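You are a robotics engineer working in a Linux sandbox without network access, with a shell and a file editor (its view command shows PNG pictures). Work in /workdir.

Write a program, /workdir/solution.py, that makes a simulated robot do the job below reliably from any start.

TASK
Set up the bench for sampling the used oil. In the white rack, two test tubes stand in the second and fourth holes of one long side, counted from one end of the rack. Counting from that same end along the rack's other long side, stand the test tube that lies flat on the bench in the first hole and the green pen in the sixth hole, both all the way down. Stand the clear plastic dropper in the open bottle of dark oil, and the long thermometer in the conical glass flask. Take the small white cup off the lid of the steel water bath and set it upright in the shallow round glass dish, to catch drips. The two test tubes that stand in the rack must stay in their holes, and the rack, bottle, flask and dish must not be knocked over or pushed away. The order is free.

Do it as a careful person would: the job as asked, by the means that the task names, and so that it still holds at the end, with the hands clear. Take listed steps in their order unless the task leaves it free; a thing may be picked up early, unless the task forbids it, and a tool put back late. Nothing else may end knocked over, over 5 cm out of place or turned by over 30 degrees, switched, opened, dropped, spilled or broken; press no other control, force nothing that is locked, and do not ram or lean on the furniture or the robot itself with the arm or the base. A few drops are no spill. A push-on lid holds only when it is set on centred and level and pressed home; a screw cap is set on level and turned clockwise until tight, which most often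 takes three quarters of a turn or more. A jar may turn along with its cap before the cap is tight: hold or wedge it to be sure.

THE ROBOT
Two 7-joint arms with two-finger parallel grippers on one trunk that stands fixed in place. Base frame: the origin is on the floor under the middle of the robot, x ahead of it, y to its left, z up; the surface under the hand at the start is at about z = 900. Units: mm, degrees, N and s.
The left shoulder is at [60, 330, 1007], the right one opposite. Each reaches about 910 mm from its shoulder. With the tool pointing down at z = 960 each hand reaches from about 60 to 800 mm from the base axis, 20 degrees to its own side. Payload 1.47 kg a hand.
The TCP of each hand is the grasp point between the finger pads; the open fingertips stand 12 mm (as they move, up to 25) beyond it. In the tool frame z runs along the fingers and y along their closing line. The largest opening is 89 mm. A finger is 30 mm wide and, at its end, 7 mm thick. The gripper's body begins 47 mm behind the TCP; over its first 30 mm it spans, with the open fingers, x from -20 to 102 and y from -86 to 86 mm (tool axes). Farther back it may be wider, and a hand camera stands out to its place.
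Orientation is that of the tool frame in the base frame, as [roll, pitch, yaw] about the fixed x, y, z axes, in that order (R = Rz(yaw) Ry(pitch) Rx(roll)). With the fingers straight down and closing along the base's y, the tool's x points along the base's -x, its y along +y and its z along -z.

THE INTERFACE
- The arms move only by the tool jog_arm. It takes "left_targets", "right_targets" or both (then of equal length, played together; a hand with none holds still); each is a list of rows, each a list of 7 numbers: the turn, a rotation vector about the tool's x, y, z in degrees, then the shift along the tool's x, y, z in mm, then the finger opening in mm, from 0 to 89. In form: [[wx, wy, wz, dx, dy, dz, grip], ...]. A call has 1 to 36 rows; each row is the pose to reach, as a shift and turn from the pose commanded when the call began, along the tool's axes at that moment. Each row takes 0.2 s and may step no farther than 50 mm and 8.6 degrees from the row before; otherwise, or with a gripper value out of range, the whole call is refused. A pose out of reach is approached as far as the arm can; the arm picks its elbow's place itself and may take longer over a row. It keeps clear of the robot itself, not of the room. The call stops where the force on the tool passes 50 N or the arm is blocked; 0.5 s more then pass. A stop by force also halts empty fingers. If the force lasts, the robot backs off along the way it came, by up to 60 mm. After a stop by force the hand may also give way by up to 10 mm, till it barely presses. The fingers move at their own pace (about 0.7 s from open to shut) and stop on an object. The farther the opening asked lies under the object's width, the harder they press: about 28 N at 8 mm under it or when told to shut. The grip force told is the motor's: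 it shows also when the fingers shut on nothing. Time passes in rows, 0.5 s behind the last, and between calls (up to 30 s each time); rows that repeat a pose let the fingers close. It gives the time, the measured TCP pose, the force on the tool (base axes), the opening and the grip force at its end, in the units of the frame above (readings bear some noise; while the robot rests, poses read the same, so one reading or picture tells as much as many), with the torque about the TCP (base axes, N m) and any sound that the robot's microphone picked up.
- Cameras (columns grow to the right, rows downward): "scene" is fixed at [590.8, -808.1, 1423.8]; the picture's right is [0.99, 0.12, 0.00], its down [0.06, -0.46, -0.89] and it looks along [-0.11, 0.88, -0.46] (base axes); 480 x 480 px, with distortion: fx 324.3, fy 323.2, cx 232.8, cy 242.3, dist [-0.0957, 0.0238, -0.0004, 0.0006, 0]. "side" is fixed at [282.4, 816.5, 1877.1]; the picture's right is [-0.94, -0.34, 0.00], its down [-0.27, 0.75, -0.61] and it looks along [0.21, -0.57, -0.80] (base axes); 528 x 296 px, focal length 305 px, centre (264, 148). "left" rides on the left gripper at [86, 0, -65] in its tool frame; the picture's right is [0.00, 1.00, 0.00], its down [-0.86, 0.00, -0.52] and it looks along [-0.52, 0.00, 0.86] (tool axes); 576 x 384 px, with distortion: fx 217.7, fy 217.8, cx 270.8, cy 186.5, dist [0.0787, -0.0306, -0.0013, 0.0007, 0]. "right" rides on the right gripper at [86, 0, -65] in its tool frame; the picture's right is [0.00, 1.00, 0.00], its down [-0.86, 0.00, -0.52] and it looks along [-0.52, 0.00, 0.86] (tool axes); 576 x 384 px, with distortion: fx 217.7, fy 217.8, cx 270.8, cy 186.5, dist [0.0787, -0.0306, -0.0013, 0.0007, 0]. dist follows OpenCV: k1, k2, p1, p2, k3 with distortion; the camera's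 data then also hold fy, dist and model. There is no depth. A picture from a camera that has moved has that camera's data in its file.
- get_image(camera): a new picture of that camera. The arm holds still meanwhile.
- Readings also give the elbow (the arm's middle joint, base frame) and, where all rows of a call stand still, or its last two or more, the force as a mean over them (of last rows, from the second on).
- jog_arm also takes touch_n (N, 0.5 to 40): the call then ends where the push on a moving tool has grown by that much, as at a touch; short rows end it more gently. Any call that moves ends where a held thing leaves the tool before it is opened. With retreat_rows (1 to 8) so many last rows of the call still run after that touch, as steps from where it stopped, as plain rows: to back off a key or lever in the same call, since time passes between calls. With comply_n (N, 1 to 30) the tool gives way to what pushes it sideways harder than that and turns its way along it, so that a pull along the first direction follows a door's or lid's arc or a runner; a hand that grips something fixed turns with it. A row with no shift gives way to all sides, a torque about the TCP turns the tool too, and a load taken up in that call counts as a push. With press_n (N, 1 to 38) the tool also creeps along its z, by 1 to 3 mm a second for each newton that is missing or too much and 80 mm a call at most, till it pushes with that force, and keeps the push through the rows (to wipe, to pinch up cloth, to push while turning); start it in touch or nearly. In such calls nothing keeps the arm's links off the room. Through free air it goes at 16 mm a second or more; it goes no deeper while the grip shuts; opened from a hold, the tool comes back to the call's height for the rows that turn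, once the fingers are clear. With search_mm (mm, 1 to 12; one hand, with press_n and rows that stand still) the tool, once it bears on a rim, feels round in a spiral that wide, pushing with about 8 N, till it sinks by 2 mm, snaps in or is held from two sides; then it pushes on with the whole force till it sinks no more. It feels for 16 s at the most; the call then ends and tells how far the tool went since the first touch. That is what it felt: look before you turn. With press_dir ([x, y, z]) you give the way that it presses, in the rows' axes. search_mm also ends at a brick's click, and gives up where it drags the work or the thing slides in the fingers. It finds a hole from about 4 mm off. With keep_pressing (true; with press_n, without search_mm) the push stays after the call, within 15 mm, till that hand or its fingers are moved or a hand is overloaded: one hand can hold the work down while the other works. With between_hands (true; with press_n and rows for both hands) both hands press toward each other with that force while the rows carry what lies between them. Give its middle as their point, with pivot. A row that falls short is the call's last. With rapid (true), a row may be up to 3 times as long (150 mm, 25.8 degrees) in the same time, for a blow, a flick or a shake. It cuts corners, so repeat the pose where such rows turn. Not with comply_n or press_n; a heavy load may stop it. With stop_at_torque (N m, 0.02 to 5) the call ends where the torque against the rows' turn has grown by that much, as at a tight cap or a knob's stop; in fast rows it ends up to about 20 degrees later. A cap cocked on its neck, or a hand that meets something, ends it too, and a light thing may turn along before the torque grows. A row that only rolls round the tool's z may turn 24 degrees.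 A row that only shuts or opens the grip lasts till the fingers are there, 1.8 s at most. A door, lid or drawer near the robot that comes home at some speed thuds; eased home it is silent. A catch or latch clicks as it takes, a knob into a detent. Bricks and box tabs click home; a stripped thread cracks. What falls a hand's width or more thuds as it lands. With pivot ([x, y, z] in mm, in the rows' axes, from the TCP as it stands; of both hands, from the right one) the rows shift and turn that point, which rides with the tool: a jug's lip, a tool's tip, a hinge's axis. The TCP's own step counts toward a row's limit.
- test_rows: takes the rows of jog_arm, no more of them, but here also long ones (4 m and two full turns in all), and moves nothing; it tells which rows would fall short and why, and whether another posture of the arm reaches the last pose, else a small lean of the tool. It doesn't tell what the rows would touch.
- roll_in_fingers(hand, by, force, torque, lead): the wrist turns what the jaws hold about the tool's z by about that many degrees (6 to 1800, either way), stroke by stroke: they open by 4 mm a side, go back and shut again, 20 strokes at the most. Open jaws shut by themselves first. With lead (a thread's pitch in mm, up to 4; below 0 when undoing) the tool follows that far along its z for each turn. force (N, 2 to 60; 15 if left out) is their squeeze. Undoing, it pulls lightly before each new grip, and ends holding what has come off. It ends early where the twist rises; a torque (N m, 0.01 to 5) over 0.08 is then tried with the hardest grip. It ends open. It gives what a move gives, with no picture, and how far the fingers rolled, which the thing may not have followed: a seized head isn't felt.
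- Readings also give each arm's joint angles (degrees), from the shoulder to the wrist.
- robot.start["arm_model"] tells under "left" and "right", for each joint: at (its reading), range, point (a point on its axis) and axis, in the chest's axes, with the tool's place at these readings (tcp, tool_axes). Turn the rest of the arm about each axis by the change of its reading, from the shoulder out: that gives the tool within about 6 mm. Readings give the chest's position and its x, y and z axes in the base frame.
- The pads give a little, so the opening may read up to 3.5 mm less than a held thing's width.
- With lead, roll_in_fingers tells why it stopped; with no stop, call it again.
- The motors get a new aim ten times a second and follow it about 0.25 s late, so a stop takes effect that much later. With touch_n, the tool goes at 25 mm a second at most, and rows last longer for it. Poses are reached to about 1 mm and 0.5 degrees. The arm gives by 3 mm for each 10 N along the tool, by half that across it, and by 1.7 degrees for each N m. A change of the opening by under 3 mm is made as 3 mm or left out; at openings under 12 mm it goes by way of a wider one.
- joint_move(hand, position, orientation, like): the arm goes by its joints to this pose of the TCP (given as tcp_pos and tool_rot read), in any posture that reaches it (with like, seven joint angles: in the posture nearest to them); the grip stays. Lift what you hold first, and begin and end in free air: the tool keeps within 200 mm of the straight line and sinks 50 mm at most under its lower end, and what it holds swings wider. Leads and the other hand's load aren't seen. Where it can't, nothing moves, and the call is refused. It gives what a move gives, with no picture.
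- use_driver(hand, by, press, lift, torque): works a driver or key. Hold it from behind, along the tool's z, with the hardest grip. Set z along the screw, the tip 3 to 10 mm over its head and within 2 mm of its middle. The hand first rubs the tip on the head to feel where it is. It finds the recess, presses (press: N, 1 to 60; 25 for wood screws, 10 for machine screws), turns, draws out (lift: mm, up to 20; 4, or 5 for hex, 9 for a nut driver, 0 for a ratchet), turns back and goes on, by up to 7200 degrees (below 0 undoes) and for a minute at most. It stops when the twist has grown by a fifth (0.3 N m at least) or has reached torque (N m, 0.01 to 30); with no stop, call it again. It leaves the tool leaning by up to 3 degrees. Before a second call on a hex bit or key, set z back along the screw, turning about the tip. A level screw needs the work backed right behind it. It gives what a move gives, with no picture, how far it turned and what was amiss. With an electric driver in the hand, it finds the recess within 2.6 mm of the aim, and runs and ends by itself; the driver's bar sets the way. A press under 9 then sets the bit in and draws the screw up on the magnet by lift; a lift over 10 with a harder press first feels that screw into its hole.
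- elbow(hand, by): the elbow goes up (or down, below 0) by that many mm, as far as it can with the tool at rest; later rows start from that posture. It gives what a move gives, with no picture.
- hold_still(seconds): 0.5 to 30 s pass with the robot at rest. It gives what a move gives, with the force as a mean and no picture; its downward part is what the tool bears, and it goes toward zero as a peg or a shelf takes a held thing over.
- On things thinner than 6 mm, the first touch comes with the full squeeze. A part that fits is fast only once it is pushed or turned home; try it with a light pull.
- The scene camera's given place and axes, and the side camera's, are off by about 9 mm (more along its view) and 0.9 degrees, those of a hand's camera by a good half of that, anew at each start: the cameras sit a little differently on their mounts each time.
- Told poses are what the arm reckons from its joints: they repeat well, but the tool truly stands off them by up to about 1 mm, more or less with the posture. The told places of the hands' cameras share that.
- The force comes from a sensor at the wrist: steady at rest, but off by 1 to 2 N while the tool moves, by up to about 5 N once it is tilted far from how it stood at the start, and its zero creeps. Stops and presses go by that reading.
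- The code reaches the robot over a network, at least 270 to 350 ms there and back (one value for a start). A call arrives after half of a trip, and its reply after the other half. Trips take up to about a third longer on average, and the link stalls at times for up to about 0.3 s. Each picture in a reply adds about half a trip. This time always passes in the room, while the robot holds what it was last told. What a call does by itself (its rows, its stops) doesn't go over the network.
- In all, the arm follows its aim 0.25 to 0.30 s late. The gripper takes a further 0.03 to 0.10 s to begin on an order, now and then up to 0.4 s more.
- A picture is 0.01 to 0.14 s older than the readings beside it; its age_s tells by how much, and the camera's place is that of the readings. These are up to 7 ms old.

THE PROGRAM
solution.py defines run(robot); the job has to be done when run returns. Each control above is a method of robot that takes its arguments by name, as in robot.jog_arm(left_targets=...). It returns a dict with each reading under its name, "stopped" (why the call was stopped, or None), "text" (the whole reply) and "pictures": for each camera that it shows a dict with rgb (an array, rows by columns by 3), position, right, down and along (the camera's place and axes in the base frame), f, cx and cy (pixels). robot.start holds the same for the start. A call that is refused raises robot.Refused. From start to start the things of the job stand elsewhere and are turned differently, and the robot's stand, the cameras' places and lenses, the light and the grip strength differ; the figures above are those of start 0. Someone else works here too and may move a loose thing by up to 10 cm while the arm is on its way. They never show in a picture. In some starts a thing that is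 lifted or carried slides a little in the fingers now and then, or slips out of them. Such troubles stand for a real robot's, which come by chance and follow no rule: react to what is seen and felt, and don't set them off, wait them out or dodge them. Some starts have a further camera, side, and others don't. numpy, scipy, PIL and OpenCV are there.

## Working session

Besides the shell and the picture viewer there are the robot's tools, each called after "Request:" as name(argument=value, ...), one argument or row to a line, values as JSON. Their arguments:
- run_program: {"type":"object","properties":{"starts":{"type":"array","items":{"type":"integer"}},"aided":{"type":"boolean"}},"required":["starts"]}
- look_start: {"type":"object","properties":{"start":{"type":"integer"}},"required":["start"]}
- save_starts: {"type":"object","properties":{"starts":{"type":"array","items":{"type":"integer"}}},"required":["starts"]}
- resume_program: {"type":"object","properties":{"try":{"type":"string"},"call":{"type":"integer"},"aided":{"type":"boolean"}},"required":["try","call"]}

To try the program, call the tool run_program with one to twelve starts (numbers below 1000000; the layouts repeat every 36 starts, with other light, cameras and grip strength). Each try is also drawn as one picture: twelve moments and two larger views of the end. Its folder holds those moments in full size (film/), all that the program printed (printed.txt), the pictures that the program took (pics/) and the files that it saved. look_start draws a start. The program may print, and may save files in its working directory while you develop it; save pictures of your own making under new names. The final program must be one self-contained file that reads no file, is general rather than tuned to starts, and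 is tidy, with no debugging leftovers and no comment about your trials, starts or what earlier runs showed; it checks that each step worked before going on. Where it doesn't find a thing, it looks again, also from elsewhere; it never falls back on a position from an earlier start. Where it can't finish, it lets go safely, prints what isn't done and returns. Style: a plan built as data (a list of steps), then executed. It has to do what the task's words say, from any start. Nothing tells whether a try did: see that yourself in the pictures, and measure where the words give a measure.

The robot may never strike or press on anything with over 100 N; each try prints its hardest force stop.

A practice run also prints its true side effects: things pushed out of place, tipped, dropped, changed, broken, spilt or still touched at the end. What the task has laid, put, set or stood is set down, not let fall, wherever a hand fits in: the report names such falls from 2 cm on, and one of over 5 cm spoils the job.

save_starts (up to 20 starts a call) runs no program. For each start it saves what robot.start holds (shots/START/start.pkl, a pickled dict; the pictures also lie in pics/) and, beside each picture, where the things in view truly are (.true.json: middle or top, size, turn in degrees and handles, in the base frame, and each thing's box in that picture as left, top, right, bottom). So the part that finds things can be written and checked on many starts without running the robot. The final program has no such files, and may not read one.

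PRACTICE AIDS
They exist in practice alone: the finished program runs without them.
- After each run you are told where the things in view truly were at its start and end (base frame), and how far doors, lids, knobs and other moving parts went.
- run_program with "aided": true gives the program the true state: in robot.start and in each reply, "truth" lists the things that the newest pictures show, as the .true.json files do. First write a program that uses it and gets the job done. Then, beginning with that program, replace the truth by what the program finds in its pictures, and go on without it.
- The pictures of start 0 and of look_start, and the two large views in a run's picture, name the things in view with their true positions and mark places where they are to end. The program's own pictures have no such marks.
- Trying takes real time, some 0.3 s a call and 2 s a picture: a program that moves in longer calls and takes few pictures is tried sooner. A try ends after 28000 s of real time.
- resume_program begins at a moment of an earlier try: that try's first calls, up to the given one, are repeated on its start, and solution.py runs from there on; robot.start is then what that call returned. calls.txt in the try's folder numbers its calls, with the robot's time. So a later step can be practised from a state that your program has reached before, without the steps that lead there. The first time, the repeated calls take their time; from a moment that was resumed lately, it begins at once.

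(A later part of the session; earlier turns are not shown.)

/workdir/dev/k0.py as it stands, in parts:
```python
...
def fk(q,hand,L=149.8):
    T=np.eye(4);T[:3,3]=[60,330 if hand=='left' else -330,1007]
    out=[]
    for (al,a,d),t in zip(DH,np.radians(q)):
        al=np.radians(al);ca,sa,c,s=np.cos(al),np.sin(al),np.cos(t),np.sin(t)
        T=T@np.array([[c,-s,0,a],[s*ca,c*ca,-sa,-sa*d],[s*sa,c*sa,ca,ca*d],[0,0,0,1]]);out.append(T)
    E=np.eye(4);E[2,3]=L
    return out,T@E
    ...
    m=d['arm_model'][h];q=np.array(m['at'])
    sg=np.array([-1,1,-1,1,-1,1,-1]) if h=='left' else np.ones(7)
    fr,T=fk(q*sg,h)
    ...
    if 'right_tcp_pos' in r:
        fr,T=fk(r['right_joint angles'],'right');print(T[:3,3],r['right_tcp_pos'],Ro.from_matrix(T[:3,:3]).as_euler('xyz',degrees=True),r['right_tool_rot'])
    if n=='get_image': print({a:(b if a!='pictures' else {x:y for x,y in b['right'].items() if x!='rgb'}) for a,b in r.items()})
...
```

```bash
cd /workdir; sed -i "s/sg=np.array(\[-1,1,-1,1,-1,1,-1\]) if h=='left' else np.ones(7)/sg=np.array([-1,1,-1,-1,-1,1,-1]) if h=='left' else np.array([1,1,1,-1,1,1,1])/; s/fk(r\['right_joint angles'\],/fk(np.array(r['right_joint angles'])*[1,1,1,-1,1,1,1],/; /get_image/d; /^import os/,\$d" dev/k0.py; python3 dev/k0.py
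```

```text
left [-206.49  531.17 1304.95] [298.3, 117.1, 1303.7] [  2.01   1.65 -78.7 ] [180.0, 0.0, 180.0]
    [0. 0. 0.] [-0. -0.  0.]
    [0. 0. 0.] [ 0. -0.  0.]
    [0.05 0.02 0.01] [-0. -0. -0.]
    [-0.03  0.01  0.  ] [ 0. -0. -0.]
    [-380.25  326.38 -492.05] [ 1.3  -1.1   1.05]
    [-380.25  326.38 -492.05] [-0.02  0.02  0.05]
    [-500.57  419.34 -298.2 ] [ 0.03  0.04 -2.  ]
right [-137.32 -738.88 1316.91] [343.9, -187.9, 1236.1] [ 17.68 -18.28  92.05] [-180.0, 0.0, -180.0]
    [0. 0. 0.] [0. 0. 0.]
    [0. 0. 0.] [-0. -0.  0.]
    [-0.03 -0.01  0.  ] [0. 0. 0.]
    [-0.02  0.05 -0.02] [-0.  0.  0.]
    [-455.85 -368.95 -386.41] [-1.38 -1.26 -0.72]
    [-455.85 -368.95 -386.41] [-0.05 -0.19  0.42]
    [-528.19 -508.07 -204.41] [ 0.31 -0.29  1.9 ]
left [-217.96  605.47 1369.29] [369.6, 130.6, 1235.6] [ -6.37  -4.87 -76.15] [179.9, -0.1, 179.9]
right [-176.   -650.66 1284.86] [261.2, -185.4, 1299.0] [ 6.45 -6.74 93.46] [-179.9, 0.0, 179.9]
left [-145.22  681.02 1232.15] [271.6, 281.9, 1307.3] [-15.68 -15.09 -88.27] [179.9, -0.1, -180.0]
right [-270.15 -703.91 1267.32] [327.2, -329.9, 1229.1] [ 26.97 -15.31  58.72] [180.0, -0.1, -180.0]
[-244.54 -434.54 1363.75] [464.1, -187.9, 1236.1] [-0.2   0.2  38.37] [-179.9, -0.1, -180.0]
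[-260.73 -409.28 1395.05] [500.1, -200.1, 1200.0] [ -0.32  -1.74 -58.67] [-179.9, 0.0, -90.1]
[-200.2     6.62 1223.68] [500.1, -200.0, 1199.9] [  21.01  -52.17 -131.16] [-179.8, 0.0, -90.0]
[-200.46    5.64 1225.05] [500.0, -200.1, 1199.8] [  20.58  -52.11 -130.65] [-179.9, 0.0, -90.1]
```

```bash
cd /workdir; cat >> dev/k0.py <<'E'
print('----')
from scipy.optimize import least_squares
D=[]
for s in range(36):
  if s==11: continue
  d=pickle.load(open(f'shots/{s}/start.pkl','rb'))
  for h in('left','right'): D.append((h,np.array(d['arm_model'][h]['at']),np.array(d[h+'_tcp_pos']),Ro.from_euler('xyz',d[h+'_tool_rot'],degrees=True)))
def res(p):
  o=[]
  for h,q,t,R in D:
    sg=np.array([-1,1,-1,-1,-1,1,-1]) if h=='left' else np.array([1,1,1,-1,1,1,1])
    fr,T=fk(q*sg+p[:7],h,p[7]);o+=list(T[:3,3]-t)+list(np.degrees((R.inv()*Ro.from_matrix(T[:3,:3])).as_rotvec())*3)
  return o
r=least_squares(res,[0,0,0,180,0,0,0,150]);print(r.x,np.abs(r.fun).max(),np.std(r.fun))
E
python3 dev/k0.py | tail -1
```

```text
[ -0.    -0.    -0.   180.     0.     0.     0.   149.79] 0.28576599454129337 0.09940826671069623
```

```bash
cd /workdir; mkdir -p parts; cat > parts/p1_kin.py <<'E'
# ---------------------------------------------------------------- geometry and kinematics

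UP = np.array([0.0, 0.0, 1.0])
HANDS = ('left', 'right')
OTHER = {'left': 'right', 'right': 'left'}
SHOULDER = {'left': np.array([60.0, 330.0, 1007.0]), 'right': np.array([60.0, -330.0, 1007.0])}
LINKS = ((0, 0, 0), (-90, 0, 0), (90, 0, 293), (90, 52.5, 0), (90, 77.5, 342.5), (90, 0, 0), (-90, 76, 97))
FLANGE_TO_TCP = 149.8
JOINT_SIGN = {'left': np.array([-1, 1, -1, -1, -1, 1, -1.0]), 'right': np.array([1, 1, 1, -1, 1, 1, 1.0])}
JOINT_ZERO = np.array([0, 0, 0, 180, 0, 0, 0.0])
JOINT_LOW = np.array([-175, -116, -175, 24, -175, -95, -175.0])
JOINT_HIGH = np.array([175, 118, 175, 165, 175, 178, 175.0])


def unit(v):
    v = np.asarray(v, float)
    return v / np.maximum(np.linalg.norm(v, axis=-1, keepdims=True), 1e-12)


def heading(degrees):
    a = np.radians(degrees)
    return np.stack([np.cos(a), np.sin(a), np.zeros_like(a)], -1)


def bearing(v):
    return float(np.degrees(np.arctan2(v[1], v[0])))


def wrap(degrees):
    return (np.asarray(degrees) + 180.0) % 360.0 - 180.0


def turn(axis, degrees):
    return Rotation.from_rotvec(unit(axis) * np.radians(degrees)).as_matrix()


def pose(rotation, position):
    m = np.eye(4)
    m[:3, :3], m[:3, 3] = rotation, position
    return m


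def shifted(m, by):
    return pose(m[:3, :3], m[:3, 3] + by)


def apply(m, points):
    return np.asarray(points, float) @ m[:3, :3].T + m[:3, 3]


def pose_gap(a, b):
    """Distance and angle between two poses."""
    angle = Rotation.from_matrix(a[:3, :3].T @ b[:3, :3]).magnitude()
    return float(np.linalg.norm(a[:3, 3] - b[:3, 3])), float(np.degrees(angle))


def link_matrix(index, theta):
    alpha, a, d = LINKS[index]
    ca, sa = np.cos(np.radians(alpha)), np.sin(np.radians(alpha))
    c, s = np.cos(theta), np.sin(theta)
    m = np.zeros(np.shape(theta) + (4, 4))
    m[..., 0, 0], m[..., 0, 1], m[..., 0, 3] = c, -s, a
    m[..., 1, 0], m[..., 1, 1], m[..., 1, 2], m[..., 1, 3] = s * ca, c * ca, -sa, -sa * d
    m[..., 2, 0], m[..., 2, 1], m[..., 2, 2], m[..., 2, 3] = s * sa, c * sa, ca, ca * d
    m[..., 3, 3] = 1.0
    return m


def link_frames(hand, joints):
    """Frames of the seven links and of the tool, for joint readings of shape (..., 7)."""
    theta = np.radians(np.asarray(joints, float) * JOINT_SIGN[hand] + JOINT_ZERO)
    m = pose(np.eye(3), SHOULDER[hand])
    frames = []
    for i in range(7):
        m = m @ link_matrix(i, theta[..., i])
        frames.append(m)
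    frames.append(m @ pose(np.eye(3), [0, 0, FLANGE_TO_TCP]))
    return np.stack(frames, -3)


def postures(hand, tool, step=4.0):
    """All postures that put the tool at this pose, sampled along the last joint."""
    t7 = np.radians(np.arange(-174.0, 174.1, step))
    f6 = tool @ pose(np.eye(3), [0, 0, -FLANGE_TO_TCP]) @ np.linalg.inv(link_matrix(6, t7))
    u6 = np.einsum('nji,nj->ni', f6[:, :3, :3], SHOULDER[hand] - f6[:, :3, 3])
    upper, fore = np.array([-52.5, -293.0]), np.array([77.5, -342.5])
    lu, lf = np.linalg.norm(upper), np.linalg.norm(fore)
    cosine = (lu ** 2 + lf ** 2 - (u6 ** 2).sum(1)) / (2 * lu * lf)
    start = np.arctan2(upper[1], upper[0])
    t4 = np.arccos(np.clip(cosine, -1, 1)) + start - np.arctan2(fore[1], fore[0])
    ax, az = lu * np.cos(start - t4) - fore[0], fore[1] - lu * np.sin(start - t4)
    sine = az / np.maximum(np.hypot(u6[:, 0], u6[:, 1]), 1e-9)
    ok = (np.abs(cosine) < 1) & (np.abs(sine) < 1)
    if not ok.any():
        return np.zeros((0, 7))
    t7, f6, u6, t4, ax, sine = (x[ok] for x in (t7, f6, u6, t4, ax, sine))
    found = []
    for branch in (np.arcsin(sine), np.pi - np.arcsin(sine)):
        t6 = branch - np.arctan2(u6[:, 1], u6[:, 0])
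        t5 = np.arctan2(0 * ax, ax) - np.arctan2(-u6[:, 2], np.cos(t6) * u6[:, 0] - np.sin(t6) * u6[:, 1])
        r = f6[:, :3, :3] @ (link_matrix(3, t4) @ link_matrix(4, t5) @ link_matrix(5, t6))[:, :3, :3].swapaxes(1, 2)
        t1, t3 = np.arctan2(r[:, 1, 2], r[:, 0, 2]), np.arctan2(r[:, 2, 1], -r[:, 2, 0])
        t2 = np.arccos(np.clip(r[:, 2, 2], -1, 1))
        found.append(np.stack([t1, t2, t3, t4, t5, t6, t7], 1))
        found.append(np.stack([t1 + np.pi, -t2, t3 + np.pi, t4, t5, t6, t7], 1))
    joints = wrap((np.degrees(np.concatenate(found)) - JOINT_ZERO) * JOINT_SIGN[hand])
    return joints[joint_margin(joints) > 0]


def joint_margin(joints):
    return np.minimum(joints - JOINT_LOW, JOINT_HIGH - joints).min(-1)


def follow(hand, joints, tools):
    """Least-motion tracking of tool poses from postures (n, 7): gives (n, poses, 7) and who kept up."""
    q = np.array(joints, float)
    track, ok = [], np.ones(len(q), bool)
    for tool in tools:
        for _ in range(4):
            f = link_frames(hand, q)
            tcp = f[:, 7, :3, 3]
            spin = Rotation.from_matrix(tool[:3, :3] @ f[:, 7, :3, :3].swapaxes(1, 2)).as_rotvec()
            miss = np.concatenate([tool[:3, 3] - tcp, 300 * spin], 1)
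            axes = f[:, :7, :3, 2] * JOINT_SIGN[hand][:, None]
            jac = np.concatenate([np.cross(axes, tcp[:, None] - f[:, :7, :3, 3]), 300 * axes], 2)
            gain = np.linalg.solve(jac.swapaxes(1, 2) @ jac + 25 * np.eye(6), miss[..., None])
            q = q + np.clip(np.degrees(jac @ gain)[..., 0], -12, 12)
        ok &= (np.linalg.norm(miss, axis=1) < 1.0) & (joint_margin(q) > 0)
        track.append(q)
    return np.stack(track, 1), ok


def between(a, b, mm=25.0, degrees=6.0):
    """Poses on the straight way from a (left out) to b."""
    distance, angle = pose_gap(a, b)
    n = max(1, int(np.ceil(max(distance / mm, angle / degrees))))
    spin = Rotation.from_matrix(a[:3, :3].T @ b[:3, :3]).as_rotvec()
    return [pose(a[:3, :3] @ Rotation.from_rotvec(spin * k / n).as_matrix(),
                 a[:3, 3] + (b[:3, 3] - a[:3, 3]) * k / n) for k in range(1, n + 1)]
E
cat > parts/p0_head.py <<'E'
import cv2
import numpy as np
from scipy import ndimage
from scipy.optimize import least_squares
from scipy.spatial.transform import Rotation

E
cat > dev/lib.py <<'E'
import glob,os,sys,pickle,json,time
for _f in sorted(glob.glob('/workdir/parts/p*.py')):
    exec(compile(open(_f).read(),_f,'exec'))
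np.set_printoptions(precision=2,suppress=True,linewidth=200)
E
cat > dev/t1.py <<'E'
from lib import *
rng=np.random.default_rng(0)
for h in HANDS:
  for i in range(3):
    q=rng.uniform(JOINT_LOW,JOINT_HIGH);q[6]=-174+4*rng.integers(80)
    T=link_frames(h,q)[7];t=time.time();P=postures(h,T);t=time.time()-t
    e=np.abs(link_frames(h,P)[:,7]-T).max()
    print(len(P),e,np.abs(P-q).max(1).min(),t)
    t=time.time();tr,ok=follow(h,P,between(T,shifted(T,[0,0,-80])));print(ok.mean(),time.time()-t)
E
cd dev; python3 t1.py
```

```text
41 7.531752999057062e-13 5.8548721426632255e-12 0.0008358955383300781
0.5121951219512195 0.006654262542724609
58 7.958078640513122e-13 3.410605131648481e-13 0.0005817413330078125
0.7586206896551724 0.0076329708099365234
89 7.531752999057062e-13 1.4210854715202004e-13 0.0005669593811035156
0.7752808988764045 0.007649421691894531
148 7.105427357601002e-13 5.684341886080802e-14 0.0005350112915039062
0.8175675675675675 0.015306949615478516
217 1.0231815394945443e-12 5.684341886080802e-14 0.0005657672882080078
0.880184331797235 0.025989055633544922
92 1.0658141036401503e-12 1.4210854715202004e-13 0.0004825592041015625
0.8478260869565217 0.008043766021728516
```

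```bash
cd /workdir/dev; cat > t2.py <<'E'
from lib import *
for s in list(range(6))+[15,21,26,32]:
  d=pickle.load(open(f'../shots/{s}/start.pkl','rb'))
  o=''
  for h in HANDS:
    T=link_frames(h,d['arm_model'][h]['at'])[7];c=d['pictures'][h]
    C=pose(np.stack([c['right'],c['down'],c['along']],1),c['position']);M=np.linalg.inv(T)@C
    o+=f"{M[:3,3]} {Rotation.from_matrix(M[:3,:3]).as_euler('zyx',degrees=True)} | "
  c=d['pictures']['scene'];print(s,o,c['f'],c['cx'],c['rgb'].shape,d['pictures']['side']['f'] if 'side' in d['pictures'] else None)
E
python3 t2.py
```

```text
0 [ 85.46   0.2  -64.44] [ 89.97 -31.15   0.  ] | [ 85.92  -0.42 -63.36] [ 89.96 -31.16  -0.02] |  324.3 232.8 (480, 480, 3) 304.7
1 [ 86.66  -0.85 -64.67] [ 89.94 -31.14  -0.01] | [ 86.84  -0.21 -63.59] [ 89.96 -31.16  -0.  ] |  371.8 232.8 (480, 480, 3) 243.0
2 [ 86.34  -0.79 -64.4 ] [ 90.03 -31.19  -0.06] | [ 86.72  -0.2  -63.59] [ 90.03 -31.17  -0.08] |  387.9 232.8 (480, 480, 3) 404.7
3 [ 86.63   0.2  -64.58] [ 90.1  -31.02   0.  ] | [ 86.23   0.11 -63.63] [ 90.09 -31.02   0.  ] |  346.4 232.8 (480, 480, 3) 369.9
4 [ 85.76   0.34 -64.41] [ 90.   -31.12  -0.07] | [ 86.2   -0.27 -63.83] [ 90.01 -31.13  -0.07] |  353.5 232.8 (480, 480, 3) 269.9
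5 [ 86.45  -0.61 -64.57] [ 90.03 -31.11   0.  ] | [ 86.82  -0.   -63.64] [ 90.   -31.12  -0.  ] |  388.9 232.8 (480, 480, 3) 291.7
15 [ 86.12  -0.71 -64.39] [ 90.   -31.21   0.06] | [ 86.66  -0.52 -63.45] [ 90.01 -31.21   0.06] |  314.4 232.8 (480, 480, 3) 305.4
21 [ 86.6   -0.79 -64.67] [ 90.04 -31.14   0.09] | [ 86.64  -0.23 -63.31] [ 90.05 -31.14   0.09] |  440.8 232.8 (480, 480, 3) 406.6
26 [ 85.73   0.38 -64.41] [ 89.89 -31.25  -0.03] | [ 85.98  -0.02 -63.73] [ 89.86 -31.23  -0.04] |  445.9 232.8 (480, 480, 3) 358.2
32 [ 86.98   0.4  -64.7 ] [ 89.91 -31.09  -0.03] | [ 86.39   0.63 -63.49] [ 89.92 -31.08   0.01] |  401.2 232.8 (480, 480, 3) 331.1
```

```bash
cd /workdir; cat > dev/vw.py <<'E'
from lib import *
LAY=pickle.load(open('/workdir/dev/layouts.pkl','rb'))
def room_of(s):
    """start-0 coordinates -> base coordinates of start s"""
    cup=[t for t in LAY[s%36] if t['name'].startswith('small')][0]
    R=turn(UP,cup['yaw']+90); return pose(R,np.array([*cup['centre'][:2],0])-R@[570,685,0])
class V:
    def __init__(s,c,room=None):
        s.rgb=c['rgb'];s.C=pose(np.stack([c['right'],c['down'],c['along']],1),c['position'])
        if room is not None: s.C=np.linalg.inv(room)@s.C
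        s.K=np.array([[c['f'],0,c['cx']],[0,c.get('fy',c['f']),c['cy']],[0,0,1]]);s.d=np.array(c.get('dist',np.zeros(5)),float)
    def proj(s,P):
        p=apply(np.linalg.inv(s.C),np.reshape(P,(-1,3)))
        uv=cv2.projectPoints(p,np.zeros(3),np.zeros(3),s.K,s.d)[0][:,0]
        uv[(p[:,2]<5)|(np.hypot(p[:,0],p[:,1])>1.7*p[:,2])]=np.nan
        return uv
    def ray(s,uv):
        n=cv2.undistortPoints(np.array(uv,float).reshape(-1,1,2),s.K,s.d)[:,0]
        return unit(np.c_[n,np.ones(len(n))]@s.C[:3,:3].T)
    def on(s,uv,z=900,ax=2):
        r=s.ray(uv);o=s.C[:3,3];return o+r*((z-o[ax])/r[:,ax])[:,None]
def start_view(s,cam):
    d=pickle.load(open(f'/workdir/shots/{s}/start.pkl','rb'));return V(d['pictures'][cam],room_of(s))
def tri(*obs):
    A=np.zeros((3,3));b=np.zeros(3)
    for v,uv in obs:
        r=v.ray(uv)[0];M=np.eye(3)-np.outer(r,r);A+=M;b+=M@v.C[:3,3]
    p=np.linalg.solve(A,b);return p,[round(float(np.linalg.norm(v.proj(p)[0]-uv)),1) for v,uv in obs]
def poly(img,v,P,k,col,n=12):
    P=np.array(P,float)
    Q=np.concatenate([np.linspace(a,b,n) for a,b in zip(P[:-1],P[1:])]) if n else P
    uv=(v.proj(Q)+.5)*k-.5
    for a,b in zip(uv[:-1],uv[1:]):
        if np.isfinite(a).all() and np.isfinite(b).all() and np.abs(a).max()<1e4 and np.abs(b).max()<1e4: cv2.line(img,tuple(int(x*16) for x in a),tuple(int(x*16) for x in b),col,1,cv2.LINE_AA,4)
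def box(img,v,lo,hi,k,col,T=np.eye(4)):
    c=np.array([lo,hi],float)
    for ax in range(3):
        for i in(0,1):
            for j in(0,1):
                a=np.zeros(3);o=[x for x in range(3) if x!=ax];a[o[0]]=c[i,o[0]];a[o[1]]=c[j,o[1]];b=a.copy();a[ax]=c[0,ax];b[ax]=c[1,ax]
                poly(img,v,apply(T,[a,b]),k,col)
def big(v,k): return cv2.resize(np.ascontiguousarray(v.rgb[...,::-1]),None,fx=k,fy=k,interpolation=cv2.INTER_CUBIC)
def grid(ims,cols):
    h=max(i.shape[0] for i in ims);w=max(i.shape[1] for i in ims);rows=-(-len(ims)//cols)
    M=np.zeros((h*rows,w*cols,3),np.uint8)
    for k,i in enumerate(ims):
        if i.ndim==2: i=np.dstack([i]*3)
        M[k//cols*h:k//cols*h+i.shape[0],k%cols*w:k%cols*w+i.shape[1]]=i
    return M
E
cat > dev/t3.py <<'E'
from vw import *
v=start_view(0,'left');print('edge',v.on([[100,102],[500,103]]),'bath',v.on([[352,173],[530,172],[324,285]],910))
v=start_view(0,'right');print('centr',v.on([[165,226],[55,226],[188,305]],905))
v=start_view(16,'left');print('bench corner',v.on([[47,292]]))
v=start_view(15,'left');print('bench corner',v.on([[76,294]]))
B=[([461,295,900],[850,730,1187]),([690,300,1187],[840,450,1375]),([575,-680,900],[885,-380,1080]),([315,-800,880],[1300,1500,900]),([950,-800,1450],[1300,1500,1500]),([1150,-800,1100],[1200,1500,1350])]
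ims=[]
for s,c in[(12,'scene'),(21,'scene'),(3,'scene'),(13,'scene')]:
    v=start_view(s,c);im=big(v,1.7)
    for lo,hi in B: box(im,v,lo,hi,1.7,(0,0,255))
    ims.append(im)
cv2.imwrite('a.png',grid(ims,2))
E
cd dev; python3 t3.py
```

```text
edge [[ 301.98 -219.88  900.  ]
 [ 305.3   565.73  900.  ]] bath [[452.83 307.74 910.  ]
 [452.2  700.73 910.  ]
 [870.4  293.38 910.  ]]
centr [[ 604.4  -435.16  905.  ]
 [ 602.06 -677.59  905.  ]
 [ 917.75 -439.91  905.  ]]
bench corner [[ 322.15 -746.06  900.  ]]
bench corner [[ 316.68 -753.48  900.  ]]
```

View /workdir/dev/a.png

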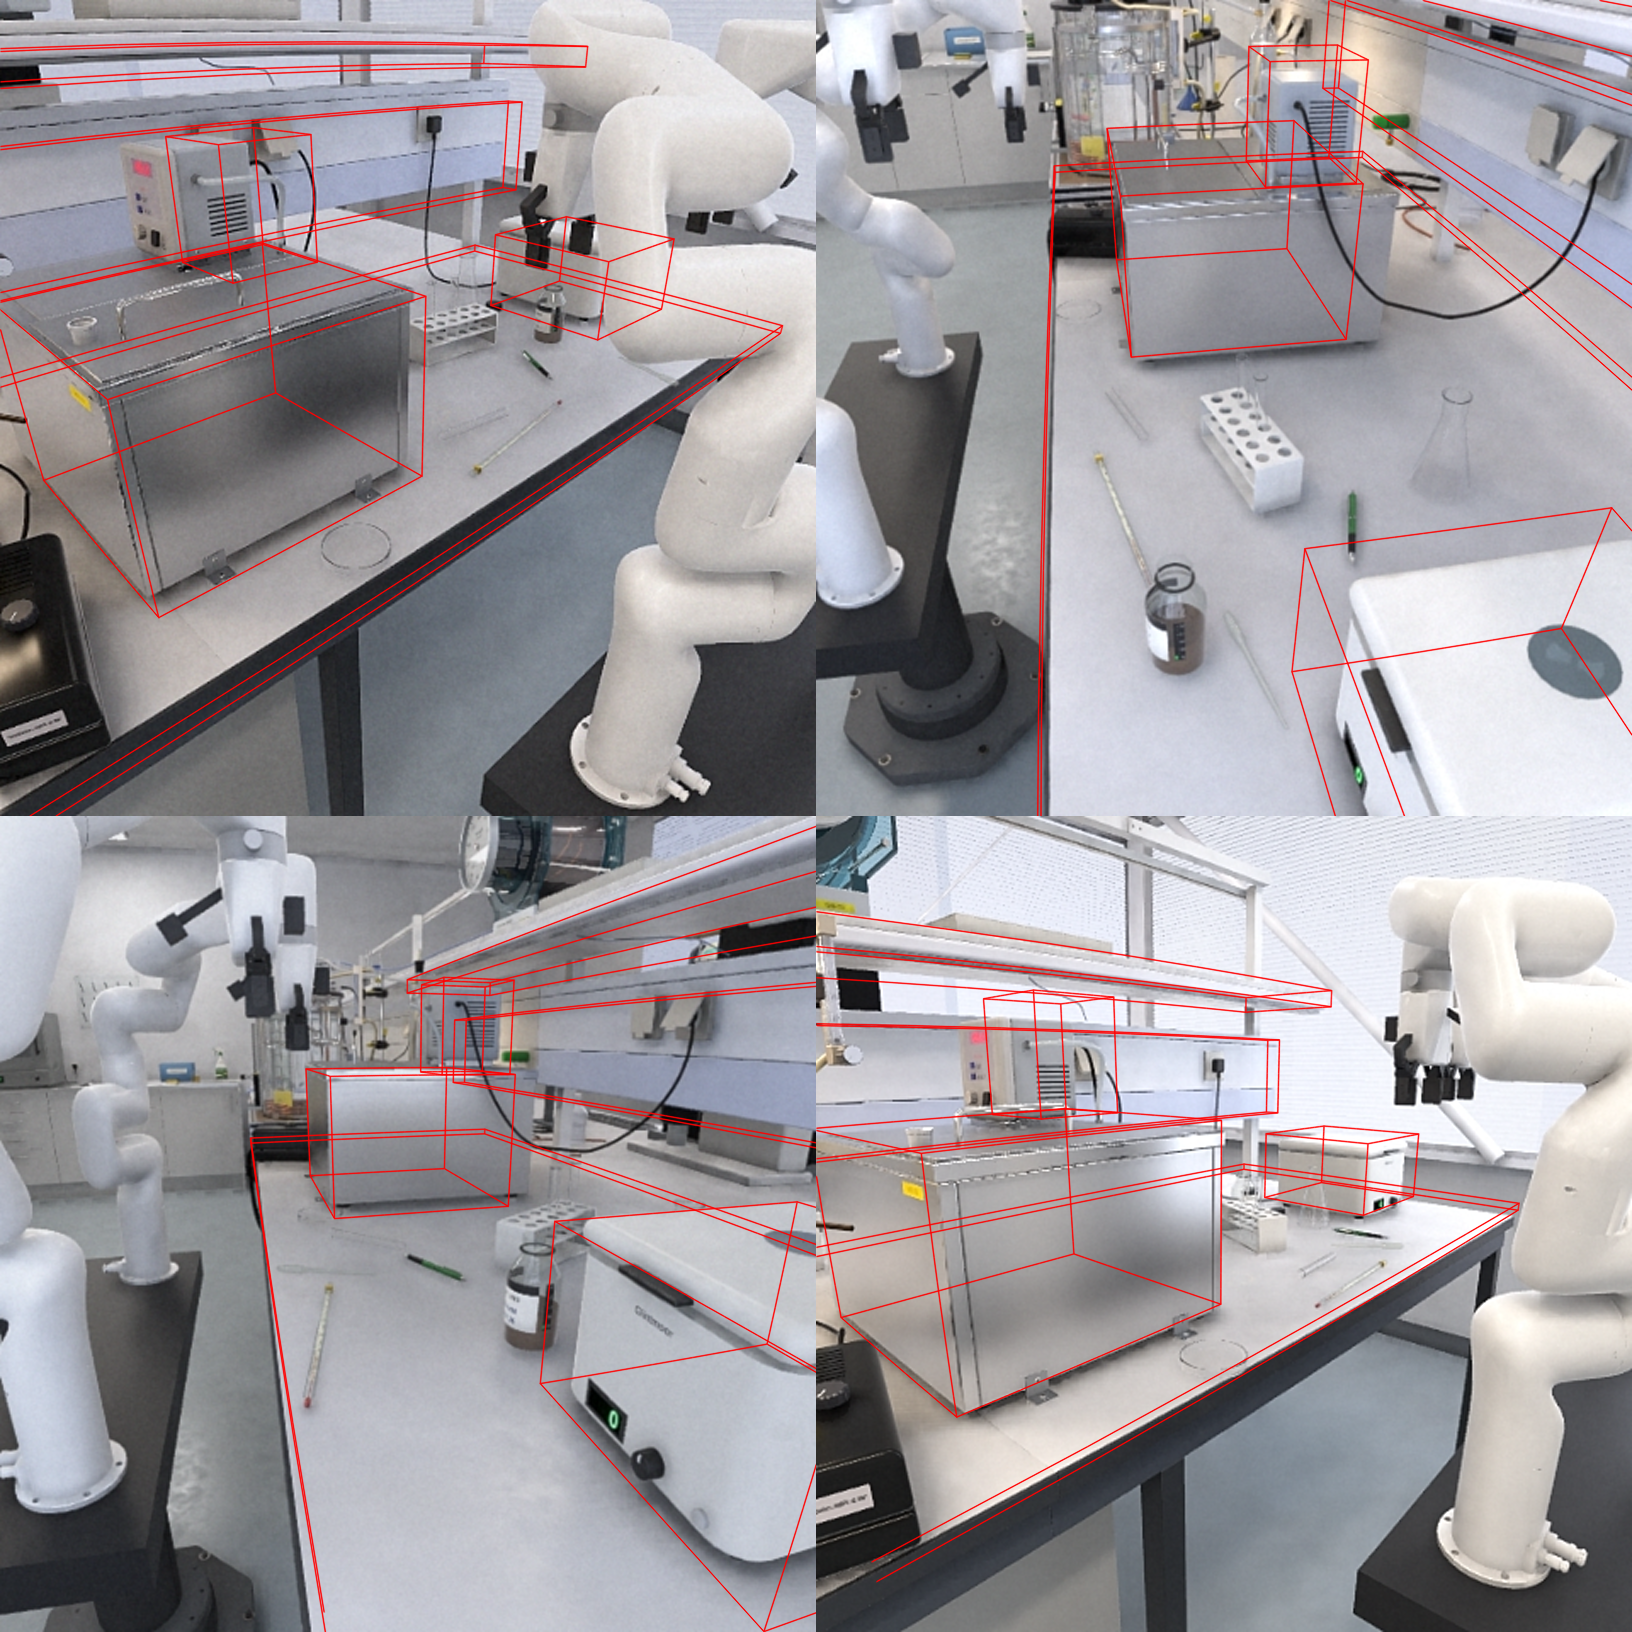

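```bash
cd /workdir; cat > dev/t4.py <<'E'
from vw import *
k=1.7
A={s:start_view(s,'scene') for s in (12,21,3,13)}
off={12:(0,0),21:(816,0),3:(0,816),13:(816,816)}
def o(s,x,y): return A[s],(np.array([x,y])-off[s])/k
print('circ top front right',tri(o(12,178,152),o(21,1268,84),o(3,443,985),o(13,1000,1020)) )
print('circ top front left(12,13)',tri(o(12,122,143),o(13,962,1020)))
print('circ top back right',tri(o(21,1360,72),o(3,499,985)))
print('bath top back right',tri(o(21,1398,196),o(3,530,1073)))
print('bath top front right',tri(o(21,1122,207),o(3,331,1078),o(12,413,292),o(13,1219,1130)))
print('bath top front left',tri(o(12,100,385),o(13,935,1160),o(21,1113,140)))
g=np.stack(np.meshgrid(np.arange(650,1300,10.),np.arange(-300,500,10.),np.arange(1000,1400,10.),indexing='ij'),-1).reshape(-1,3)
S=np.zeros(len(g));N=np.zeros(len(g))
for s in LAY:
  for c in('scene','left','right','side'):
    try:v=start_view(s,c)
    except KeyError: continue
    gr=cv2.cvtColor(v.rgb,cv2.COLOR_RGB2GRAY);bh=cv2.morphologyEx(gr,cv2.MORPH_BLACKHAT,np.ones((9,9),np.uint8))
    m=cv2.GaussianBlur(cv2.dilate(((bh>60)&(gr<110)).astype(np.float32),np.ones((5,5))),(0,0),2)
    p=apply(np.linalg.inv(v.C),g);n=p[:,:2]/p[:,2:];r2=(n**2).sum(1);uv=n*(1+v.d[0]*r2+v.d[1]*r2**2)[:,None]*v.K[0,0]+v.K[:2,2]
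    ok=(p[:,2]>0)&(r2<2)&(uv>0).all(1)&(uv[:,0]<m.shape[1]-1)&(uv[:,1]<m.shape[0]-1);i=uv[ok].round().astype(int)
    S[ok]+=m[i[:,1],i[:,0]];N[ok]+=1
sc=S/(N+10)
for x in range(700,1290,40):
    m=np.where(g[:,0]==x)[0];j=m[np.argmax(sc[m])];print(g[j],round(sc[j],2),end=';')
E
cd dev; python3 t4.py
```

```text
circ top front right (array([ 742.6 ,  472.42, 1345.81]), [8.8, 14.0, 8.5, 5.0])
circ top front left(12,13) (array([ 945.55,  454.7 , 1352.59]), [6.9, 6.2])
circ top back right (array([ 818.51,  296.87, 1360.58]), [4.0, 3.0])
bath top back right (array([ 873.86,  239.26, 1187.48]), [5.7, 4.4])
bath top front right (array([ 467.2 ,  297.21, 1177.95]), [4.1, 1.6, 6.9, 3.0])
bath top front left (array([ 478.36,  716.43, 1177.41]), [11.2, 4.2, 4.1])
[ 700.  410. 1270.] 0.43;[ 740.  330. 1310.] 0.61;[ 780.  370. 1260.] 0.57;[ 820.  390. 1260.] 0.48;[ 860.  190. 1040.] 0.47;[ 900.  140. 1050.] 0.5;[ 940.  130. 1040.] 0.55;[ 980.   80. 1080.] 0.51;[1020.   30. 1150.] 0.52;[1060.   20. 1250.] 0.44;[1100.   60. 1240.] 0.35;[1140.  210. 1260.] 0.29;[1180.  130. 1180.] 0.3;[1220.  160. 1160.] 0.26;[1260.  230. 1070.] 0.2;
```

```bash
cd /workdir; cat > parts/p2_space.py <<'E'
# ---------------------------------------------------------------- what the arms must keep clear of

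def beads(a, b, radius, end_radius=None, spacing=0.6):
    """Spheres (x, y, z, r) strung from a to b."""
    end_radius = radius if end_radius is None else end_radius
    n = 1 + int(np.ceil(np.linalg.norm(np.subtract(b, a)) / (spacing * min(radius, end_radius))))
    return np.linspace([*a, radius], [*b, end_radius], n)


ARM_SPHERES = (
    (0, beads((0, 0, -260), (0, 0, 0), 58, spacing=1.0)),
    (1, np.concatenate([beads((0, 0, 0), (0, 0, 65), 52), beads((0, 0, 65), (0, -110, 50), 52),
                        beads((0, -130, 0), (0, -200, 0), 50)])),
    (2, beads((0, 0, -80), (52, 0, 0), 52)),
    (3, np.concatenate([beads((0, 0, 0), (0, 0, 65), 50), beads((0, 0, 65), (77, -70, 55), 48),
                        beads((77, -100, 0), (77, -200, 0), 45)])),
    (4, np.concatenate([beads((0, 0, -130), (0, 45, -50), 42), beads((0, 45, -50), (0, 45, 0), 42)])),
    (5, np.concatenate([beads((0, 0, 0), (76, 0, 0), 44), beads((76, -25, 0), (76, 90, 0), 42)])),
)


def hand_spheres(opening):
    """The gripper and its camera, in the tool frame."""
    parts = [beads((0, -20, z), (0, 20, z), 38) for z in (-125, -100, -85)]
    parts += [beads((45, 0, -115), (84, 0, -70), 12), [[88, 0, -68, 24]], [[-55, 0, -120, 28]]]
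    half = opening / 2
    for side in (-1, 1):
        parts += [beads((x, side * (half + 4), 20), (x, side * (half + 8), -20), 5, 9, 1.2) for x in (-10, 0, 10)]
        parts.append(beads((0, side * (half + 20), -30), (0, side * 45, -75), 20))
    return np.concatenate(parts)


def arm_spheres(hand, joints):
    """Spheres of the arm's links for postures (n, 7), shape (n, m, 4), and the tool poses."""
    frames = link_frames(hand, joints)
    return np.concatenate([placed(frames[:, i], s) for i, s in ARM_SPHERES], 1), frames[:, 7]


def placed(frames, spheres):
    """Spheres carried by frames (n, 4, 4)."""
    out = np.empty((len(frames), len(spheres), 4))
    out[..., :3] = spheres[:, :3] @ frames[:, :3, :3].swapaxes(1, 2) + frames[:, None, :3, 3]
    out[..., 3] = spheres[:, 3]
    return out


class Box:
    def __init__(self, frame, low, high):
        self.inverse = np.linalg.inv(frame)
        self.middle, self.half = np.add(high, low) / 2, np.subtract(high, low) / 2

    def distance(self, points):
        d = np.abs(apply(self.inverse, points) - self.middle) - self.half
        return np.linalg.norm(np.maximum(d, 0), axis=-1) + np.minimum(d.max(-1), 0)


class Capsule:
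    def __init__(self, a, b, radius):
        self.a, self.span, self.radius = np.array(a, float), np.subtract(b, a), radius

    def distance(self, points):
        d = points - self.a
        t = np.clip(d @ self.span / max(self.span @ self.span, 1e-9), 0, 1)
        return np.linalg.norm(d - t[..., None] * self.span, axis=-1) - self.radius


class Column:
    """An upright cylinder."""

    def __init__(self, centre, radius, top):
        self.centre, self.radius, self.top = np.array(centre[:2], float), radius, top

    def distance(self, points):
        side = np.linalg.norm(points[..., :2] - self.centre, axis=-1) - self.radius
        above = points[..., 2] - self.top
        return np.hypot(np.maximum(side, 0), np.maximum(above, 0)) + np.minimum(np.maximum(side, above), 0)


def gap(spheres, solids):
    """Least distance from each set of spheres (..., m, 4) to the solids."""
    least = np.full(spheres.shape[:-2], 1e3)
    points = np.ascontiguousarray(spheres[..., :3])
    for solid in solids:
        least = np.minimum(least, (solid.distance(points) - spheres[..., 3]).min(-1))
    return least


def mutual_gap(a, b):
    """Least distance between sets of spheres (n, i, 4) and (n, j, 4) or (j, 4)."""
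    pa, pb = a[..., :3], b[..., :3]
    square = (pa ** 2).sum(-1)[..., :, None] + (pb ** 2).sum(-1)[..., None, :] - 2 * pa @ pb.swapaxes(-1, -2)
    return (np.sqrt(np.maximum(square, 0)) - a[..., :, None, 3] - b[..., None, :, 3]).min((-1, -2))


TRUNK = [Box(np.eye(4), (-140, -440, 0), (170, 440, 745)), Capsule((-60, 0, 740), (-60, 0, 1480), 40),
         Box(np.eye(4), (-130, -110, 1430), (30, 110, 1560))]
NEAR_SHOULDER = sum(len(s) for i, s in ARM_SPHERES if i <= 2)
BEYOND_ELBOW = sum(len(s) for i, s in ARM_SPHERES if i <= 3)
BASE_COLUMN = len(ARM_SPHERES[0][1])


class Space:
    """The room as one arm meets it, with a given opening and load."""

    def __init__(self, hand, solids, other_arm, opening, load=None):
        self.hand, self.solids, self.other_arm = hand, list(solids) + TRUNK, other_arm
        self.tool = hand_spheres(opening)
        if load is not None:
            self.tool = np.concatenate([self.tool, load])

    def tool_gap(self, tools):
        return gap(placed(np.reshape(tools, (-1, 4, 4)), self.tool), self.solids)

    def link_gap(self, joints):
        links, tools = arm_spheres(self.hand, np.reshape(joints, (-1, 7)))
        tool = placed(tools, self.tool)
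        moving = links[:, BASE_COLUMN:]
        own = mutual_gap(np.concatenate([links[:, BEYOND_ELBOW:], tool], 1), links[:, :NEAR_SHOULDER])
        own = np.minimum(own, mutual_gap(tool, links[:, NEAR_SHOULDER:BEYOND_ELBOW]))
        other = mutual_gap(np.concatenate([moving, tool], 1), self.other_arm)
        return np.minimum(gap(moving, self.solids), np.minimum(own + 10, other - 15))

    def gap(self, joints):
        joints = np.reshape(joints, (-1, 7))
        return np.minimum(self.link_gap(joints), self.tool_gap(link_frames(self.hand, joints)[:, 7]))

    def free(self, a, b, margin):
        n = 2 + int((np.abs(b - a) * JOINT_SWEEP).sum() / 30)
        way = np.linspace(a, b, n)
        return self.gap(way[2::5] if n > 5 else way).min() > margin and self.gap(way).min() > margin

    def route(self, start, goal, rng, margin=30.0):
        """Postures to pass on the way to the goal (grown from both ends, then shortened), or None."""
        margin = min(margin, self.gap(np.array([start, goal])).min() - 3)
        if self.free(start, goal, margin):
            return [goal]
        trees = [([start], [-1]), ([goal], [-1])]
        low = np.maximum(np.minimum(start, goal) - 70, JOINT_LOW + 6)
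        high = np.minimum(np.maximum(start, goal) + 70, JOINT_HIGH - 6)

        def grow(tree, aim, longest):
            nodes, parents = tree
            near = int(np.argmin((np.abs(np.array(nodes) - aim) * JOINT_SWEEP).sum(1)))
            step = aim - nodes[near]
            new = nodes[near] + step * min(1.0, longest / max((np.abs(step) * JOINT_SWEEP).sum(), 1e-6))
            if not self.free(nodes[near], new, margin):
                return None
            nodes.append(new)
            parents.append(near)
            return new

        def branch(tree):
            nodes, parents = tree
            chain, i = [], len(nodes) - 1
            while i >= 0:
                chain.append(nodes[i])
                i = parents[i]
            return chain

        for k in range(900):
            new = grow(trees[k % 2], rng.uniform(low, high), 500)
            if new is not None and grow(trees[1 - k % 2], new, 1e9) is not None:
                return self.shorten(branch(trees[0])[::-1] + branch(trees[1])[1:], margin)[1:]
        return None

    def shorten(self, way, margin):
        for _ in range(3):
            way = [p for a, b in zip(way, way[1:]) for p in (a, (a + b) / 2)] + [way[-1]]
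            short, i = [way[0]], 0
            while i < len(way) - 1:
                i = next((j for j in range(len(way) - 1, i + 1, -1) if self.free(way[i], way[j], margin)), i + 1)
                short.append(way[i])
            way = short
        return way


JOINT_SWEEP = np.array([12, 12, 8, 9, 4, 5, 2.5])  # about how many mm the hand moves for a degree of each joint
E
cat > dev/ex.py <<'E'
from vw import *
MOUNT=pose(np.array([[0,-.856,-.517],[1,0,0],[0,-.517,.856]]),[86,0,-64]);MOUNT[:3,:3]=Rotation.from_matrix(MOUNT[:3,:3]).as_matrix()
def solids(s):
    R=room_of(s)
    S=[Box(R,lo,hi) for lo,hi in [([450,285,900],[920,735,1190]),([670,290,1187],[880,530,1375]),([575,-690,900],[900,-385,1080]),([310,-760,800],[1300,1500,900]),([900,-800,1430],[1300,1500,1520]),([1100,-800,1050],[1200,1500,1450]),([330,780,900],[900,1000,1010]),([480,400,1180],[620,620,1240]),([330,1000,900],[1200,1600,1600]),([600,740,900],[1000,1000,1500])]]
    S+=[Capsule(*apply(R,[a,b]),30) for a,b in[([740,330,1310],[860,190,1050]),([860,190,1050],[960,100,1050]),([960,100,1050],[1060,20,1250])]]
    for t in LAY[s%36]:
        c=t.get('centre')
        if c and 920<c[2]<1000 and not t['name'].startswith('air'): S.append(Column(c,45,t['foot_top_z'][1]))
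    return S
class Ex:
    def __init__(s,robot,start):
        s.r=robot;s.st=robot.start;s.log=[];s.S=solids(start);s.rng=np.random.default_rng(0);s.op={'left':89,'right':89};s.calls=[]
    def tool(s,h): return pose(Rotation.from_euler('xyz',s.st[h+'_tool_rot'],degrees=True).as_matrix(),s.st[h+'_tcp_pos'])
    def q(s,h): return np.array(s.st[h+'_joint angles'])
    def call(s,n,**k):
        r=getattr(s.r,n)(**k)
        if 'left_tcp_pos' in r: s.st=r
        s.calls.append((n,k,{a:b for a,b in r.items() if a not in('pictures','truth')}))
        return r
    def space(s,h):
        l,t=arm_spheres(OTHER[h],s.q(OTHER[h])[None]);o=np.concatenate([l[0],placed(t,hand_spheres(89))[0]])
        return Space(h,s.S,o,s.op[h])
    def go(s,h,Ts,need=25):
        sp=s.space(h);best=None
        for T in np.reshape(Ts,(-1,4,4)):
            if sp.tool_gap(T)[0]<need: continue
            P=postures(h,T)
            P=P[joint_margin(P)>5] if len(P) else P
            if not len(P): continue
            g=sp.link_gap(P);c=(np.abs(P-s.q(h))*JOINT_SWEEP).sum(1)-10*np.minimum(g,60)-20*np.minimum(joint_margin(P),25)+1e5*(g<need)
            if best is None or c.min()<best[0]: best=c.min(),P[c.argmin()]
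        if best is None or best[0]>5e4: print('no posture',h);return False
        way=sp.route(s.q(h),best[1],s.rng)
        if way is None: print('no route');return False
        for q in way:
            T=link_frames(h,q)[7]
            try: s.call('joint_move',hand=h,position=T[:3,3].tolist(),orientation=Rotation.from_matrix(T[:3,:3]).as_euler('xyz',degrees=True).tolist(),like=q.tolist())
            except s.r.Refused as e: print('refused',str(e)[:150],s.q(h),q);return False
            if np.abs(s.q(h)-q).max()>2 or s.st['stopped']: print('off',s.q(h)-q,s.st['stopped'])
        return True
    def line(s,h,T,op=None,mm=25,**k):
        if op is not None: s.op[h]=op
        A=s.tool(h);rows=[]
        for P in between(A,T,mm):
            D=np.linalg.inv(A)@P;rows.append([*Rotation.from_matrix(D[:3,:3]).as_rotvec(degrees=True),*D[:3,3],s.op[h]])
        return s.call('jog_arm',**{h+'_targets':np.array(rows).tolist()},**k)
    def grip(s,h,op):
        s.op[h]=op;return s.call('jog_arm',**{h+'_targets':[[0,0,0,0,0,0,op]]*2})
    def pic(s,cam,tag=''):
        r=s.r.get_image(camera=cam);p=dict(r['pictures'][cam]);p.update(cam=cam,tag=tag,truth=r.get('truth'),st={k:v for k,v in s.st.items() if k not in('pictures','truth','arm_model')});s.log.append(p)
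    def save(s): pickle.dump(s.log,open('views.pkl','wb'));pickle.dump(s.calls,open('calls.pkl','wb'))
def cam_at(target,dist,az,lean,roll=0):
    """tool pose whose camera looks at target from dist; the view leans by lean from straight down toward azimuth az"""
    a=heading(az)*np.sin(np.radians(lean))-UP*np.cos(np.radians(lean));d=heading(az)*np.cos(np.radians(lean))+UP*np.sin(np.radians(lean))
    C=pose(np.stack([np.cross(d,a),d,a],1)@turn(UP,roll),np.array(target)-a*dist);return C@np.linalg.inv(MOUNT)
def which(robot):
    for s in LAY:
        d=pickle.load(open(f'/workdir/shots/{s}/start.pkl','rb'))
        if np.abs(d['pictures']['scene']['position']-robot.start['pictures']['scene']['position']).max()<1 : return s
    return int(os.getcwd().split('start')[-1])%36
def thing(s,n,i=0): return [t for t in LAY[s%36] if t['name'].startswith(n)][i]
E
cat > dev/e1.py <<'E'
from ex import *
def run(robot):
  s=0;e=Ex(robot,s);h='right'
  try:
    for op in (89,60,30,12,0): e.grip(h,op);e.pic(h,f'op{op}')
    e.grip(h,89)
    down=np.diag([-1.,1,-1])
    e.go(h,pose(down@turn(UP,90),[470,-200,1000]))
    for op in (89,40,25,12,0):
        e.grip(h,op);e.line(h,pose(down@turn(UP,90),[380,-180,940]));r=e.line(h,pose(down@turn(UP,90),[380,-180,900]),mm=2,touch_n=3)
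        print('touch',op,r['right_gripper_width'],r['right_tcp_pos'],r['right_wrist_force'],r['stopped'],r['time']);e.line(h,pose(down@turn(UP,90),[380,-180,940]))
    e.grip(h,89);e.line(h,pose(down@turn(UP,90),[380,-180,1050]))
    for n,c in(('dropper',[408,-309,905]),('pen',[522,-181,905]),('tube',[529,165,905]),('rack',[653,7,975]),('bottle',[613,-226,1033]),('flask',[877,-109,1045])):
        if n=='tube': e.go('left',pose(down@turn(UP,90),[200,450,1350]))
        for dist,lean,azs in((260,0,(0,180,90,-90)),(190,20,(180,0,-90,90,135,-135)),(220,-45,(180,150,-150))):
            if e.go(h,[cam_at(c,dist,az,lean) for az in azs]): e.pic(h,f'{n} {dist} {lean}')
    # the right hand seen by the left camera
    T=pose(np.array([[0,0,1],[0,-1,0],[1,0,0.]]),[650,-130,1200])
    e.go(h,T)
    W=T[:3,3]-[150,0,0]
    for az,lean in((-90,80),(-90,45),(-45,80),(-90,5)):
        if e.go('left',[cam_at(W,380,az,lean,r) for r in(0,180)]): e.pic('left',f'hand {az} {lean}')
    e.grip(h,10);e.pic('left','hand closed');e.pic('scene');e.pic('side')
    for n,c in(('cup',[570,685,1198]),('dish',[392,487,905])):
        for dist,lean,azs in((300,0,(0,180,90,-90)),(190,20,(180,0,-90,90,135,-135)),(250,-45,(180,150,-150,90,-90))):
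            if e.go('left',[cam_at(c,dist,az,lean) for az in azs]): e.pic('left',f'{n} {dist} {lean}')
  finally: e.save()
E
cat > solution.py <<'E'
import sys
sys.path.insert(0,'/workdir/dev')
from e1 import run
E
```

```text
(no output)
```

Request:
run_program(
  starts=[0],
  aided=true,
)

```text
start 0: the program ran to its end; ended at 142 s after 84 calls; force stops 0; side effects: none; picture: runs/004_start0/film.png
truly, at the start (base frame, mm): pen middle [522.0, -181.0, 905.0], turned -77.0 degrees; rk top [641.0, -69.0, 904.0], turned -87.0 degrees; dropper middle [408.0, -309.0, 907.0], turned -153.0 degrees; used engine oil bottle middle [613.0, -226.0, 966.0], turned -131.0 degrees; lab thermometer middle [463.0, -59.0, 905.0], turned -84.0 degrees; conical flask middle [877.0, -109.0, 972.0], turned 174.0 degrees; test tube middle [529.0, 165.0, 908.0], turned 103.0 degrees; rk top [633.0, 81.0, 904.0], turned -87.0 degrees; small white cup middle [570.0, 685.0, 1198.0], turned -90.0 degrees; petri dish middle [392.0, 487.0, 907.0], turned -115.0 degrees; test tube middle [664.0, 56.0, 979.0], turned 147.0 degrees; test tube middle [667.0, -4.0, 979.0], turned 147.0 degrees
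truly, at the end (base frame, mm): pen middle [522.0, -181.0, 905.0], turned -77.0 degrees; rk top [641.0, -69.0, 904.0], turned -87.0 degrees; dropper middle [408.0, -309.0, 907.0], turned -153.0 degrees; used engine oil bottle middle [613.0, -226.0, 966.0], turned -131.0 degrees; lab thermometer middle [463.0, -59.0, 905.0], turned -84.0 degrees; conical flask middle [877.0, -109.0, 972.0], turned 174.0 degrees; test tube middle [529.0, 165.0, 908.0], turned 103.0 degrees; rk top [633.0, 81.0, 904.0], turned -87.0 degrees; small white cup middle [570.0, 685.0, 1198.0], turned -90.0 degrees; petri dish middle [392.0, 487.0, 907.0], turned -115.0 degrees; test tube middle [664.0, 56.0, 979.0], turned 147.0 degrees; test tube middle [667.0, -4.0, 979.0], turned 147.0 degrees; test tube rack middle [653.0, 7.0, 937.0], turned -87.0 degrees; air pump middle [434.0, 854.0, 949.0], turned -15.0 degrees; steel bath lid middle [565.0, 510.0, 1207.0], turned -90.0 degrees; lid middle [800.0, -283.0, 908.0], turned -90.0 degrees
truly, parts that move: centrifuge speed knob turns from 0 (shut) to 270 (open) degrees: 0 at the start, 0 to 0 on the way, 0 at the end; centrifuge power button slides from 0 (shut) to 2 (open) mm: -0 at the start, -0 to -0 on the way, -0 at the end; centrifuge lid turns from 0 (shut) to 100 (open) degrees: -0 at the start, -0 to -0 on the way, -0 at the end; warming bath socket flap turns from 0 (shut) to 115 (open) degrees: 28.3 at the start, 28.3 to 28.3 on the way, 28.3 at the end; rotameter valve turns from 0 (shut) to 270 (open) degrees: 0 at the start, 0 to 0 on the way, 0 at the end; upper boss thumb screw turns from 0 (shut) to 180 (open) degrees: -0 at the start, -0 to -0 on the way, -0 at the end; upper boss wing screw turns from 0 (shut) to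 180 (open) degrees: 0 at the start, 0 to 0 on the way, 0 at the end; centre boss thumb screw turns from 0 (shut) to 180 (open) degrees: -0 at the start, -0 to -0 on the way, -0 at the end
no posture right
touch 89 88.7 [380.2, -179.8, 912.2] [0.2, 0.1, 0.5] stopped in row 16 (right hand): the force on the tool changed by as much as was asked; the commanded pose now lies on the row's line, as far along as the tool got 22.4
touch 40 40.1 [380.1, -180.1, 924.3] [-0.2, -0.1, 0.4] stopped in row 10 (right hand): the force on the tool changed by as much as was asked; the commanded pose now lies on the row's line, as far along as the tool got 29.6
touch 25 25.3 [380.4, -179.4, 925.3] [-0.1, 0.1, 0.3] stopped in row 10 (right hand): the force on the tool changed by as much as was asked; the commanded pose now lies on the row's line, as far along as the tool got 36.2
touch 12 12.0 [380.1, -180.0, 925.1] [-0.1, 0.0, 0.3] stopped in row 10 (right hand): the force on the tool changed by as much as was asked; the commanded pose now lies on the row's line, as far along as the tool got 43.0
touch 0 0.0 [380.0, -180.4, 924.3] [0.0, -0.1, 0.5] stopped in row 11 (right hand): the force on the tool changed by as much as was asked; the commanded pose now lies on the row's line, as far along as the tool got 49.8
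no posture right
off [-4.68  0.77  0.82  0.42  1.39 -0.98 -2.8 ] None
no posture right
no posture right
off [ 1.65 -2.72 -3.24  0.33  2.29 -2.84  0.23] None
off [-7.86 -8.49 -4.56  0.4   9.09 -9.91 -2.1 ] None
off [-1.41 -3.31 -3.19  0.06  3.84 -2.87 -1.2 ] None
off [-1.45 -2.16  0.04 -0.1   1.6  -2.13  0.55] None
no posture right
no posture right
off [ 0.48 -2.46 -1.92 -0.47  1.49 -1.61  1.15] None
off [ 0.5  -2.15 -1.85 -0.28  0.99 -1.57  1.3 ] None
off [ 3.42 -0.01 -3.15  0.04 -0.23 -0.23  0.1 ] None
off [-5.14  0.92  3.9  -0.18  1.21  1.12 -0.3 ] None
no posture left
no posture left
no posture left
off [-128.35  111.54   10.87   -3.3   130.61   29.15  -52.  ] None
off [ 2.03  0.03 -1.42  0.17 -1.27 -0.61  0.9 ] None
no posture left
```

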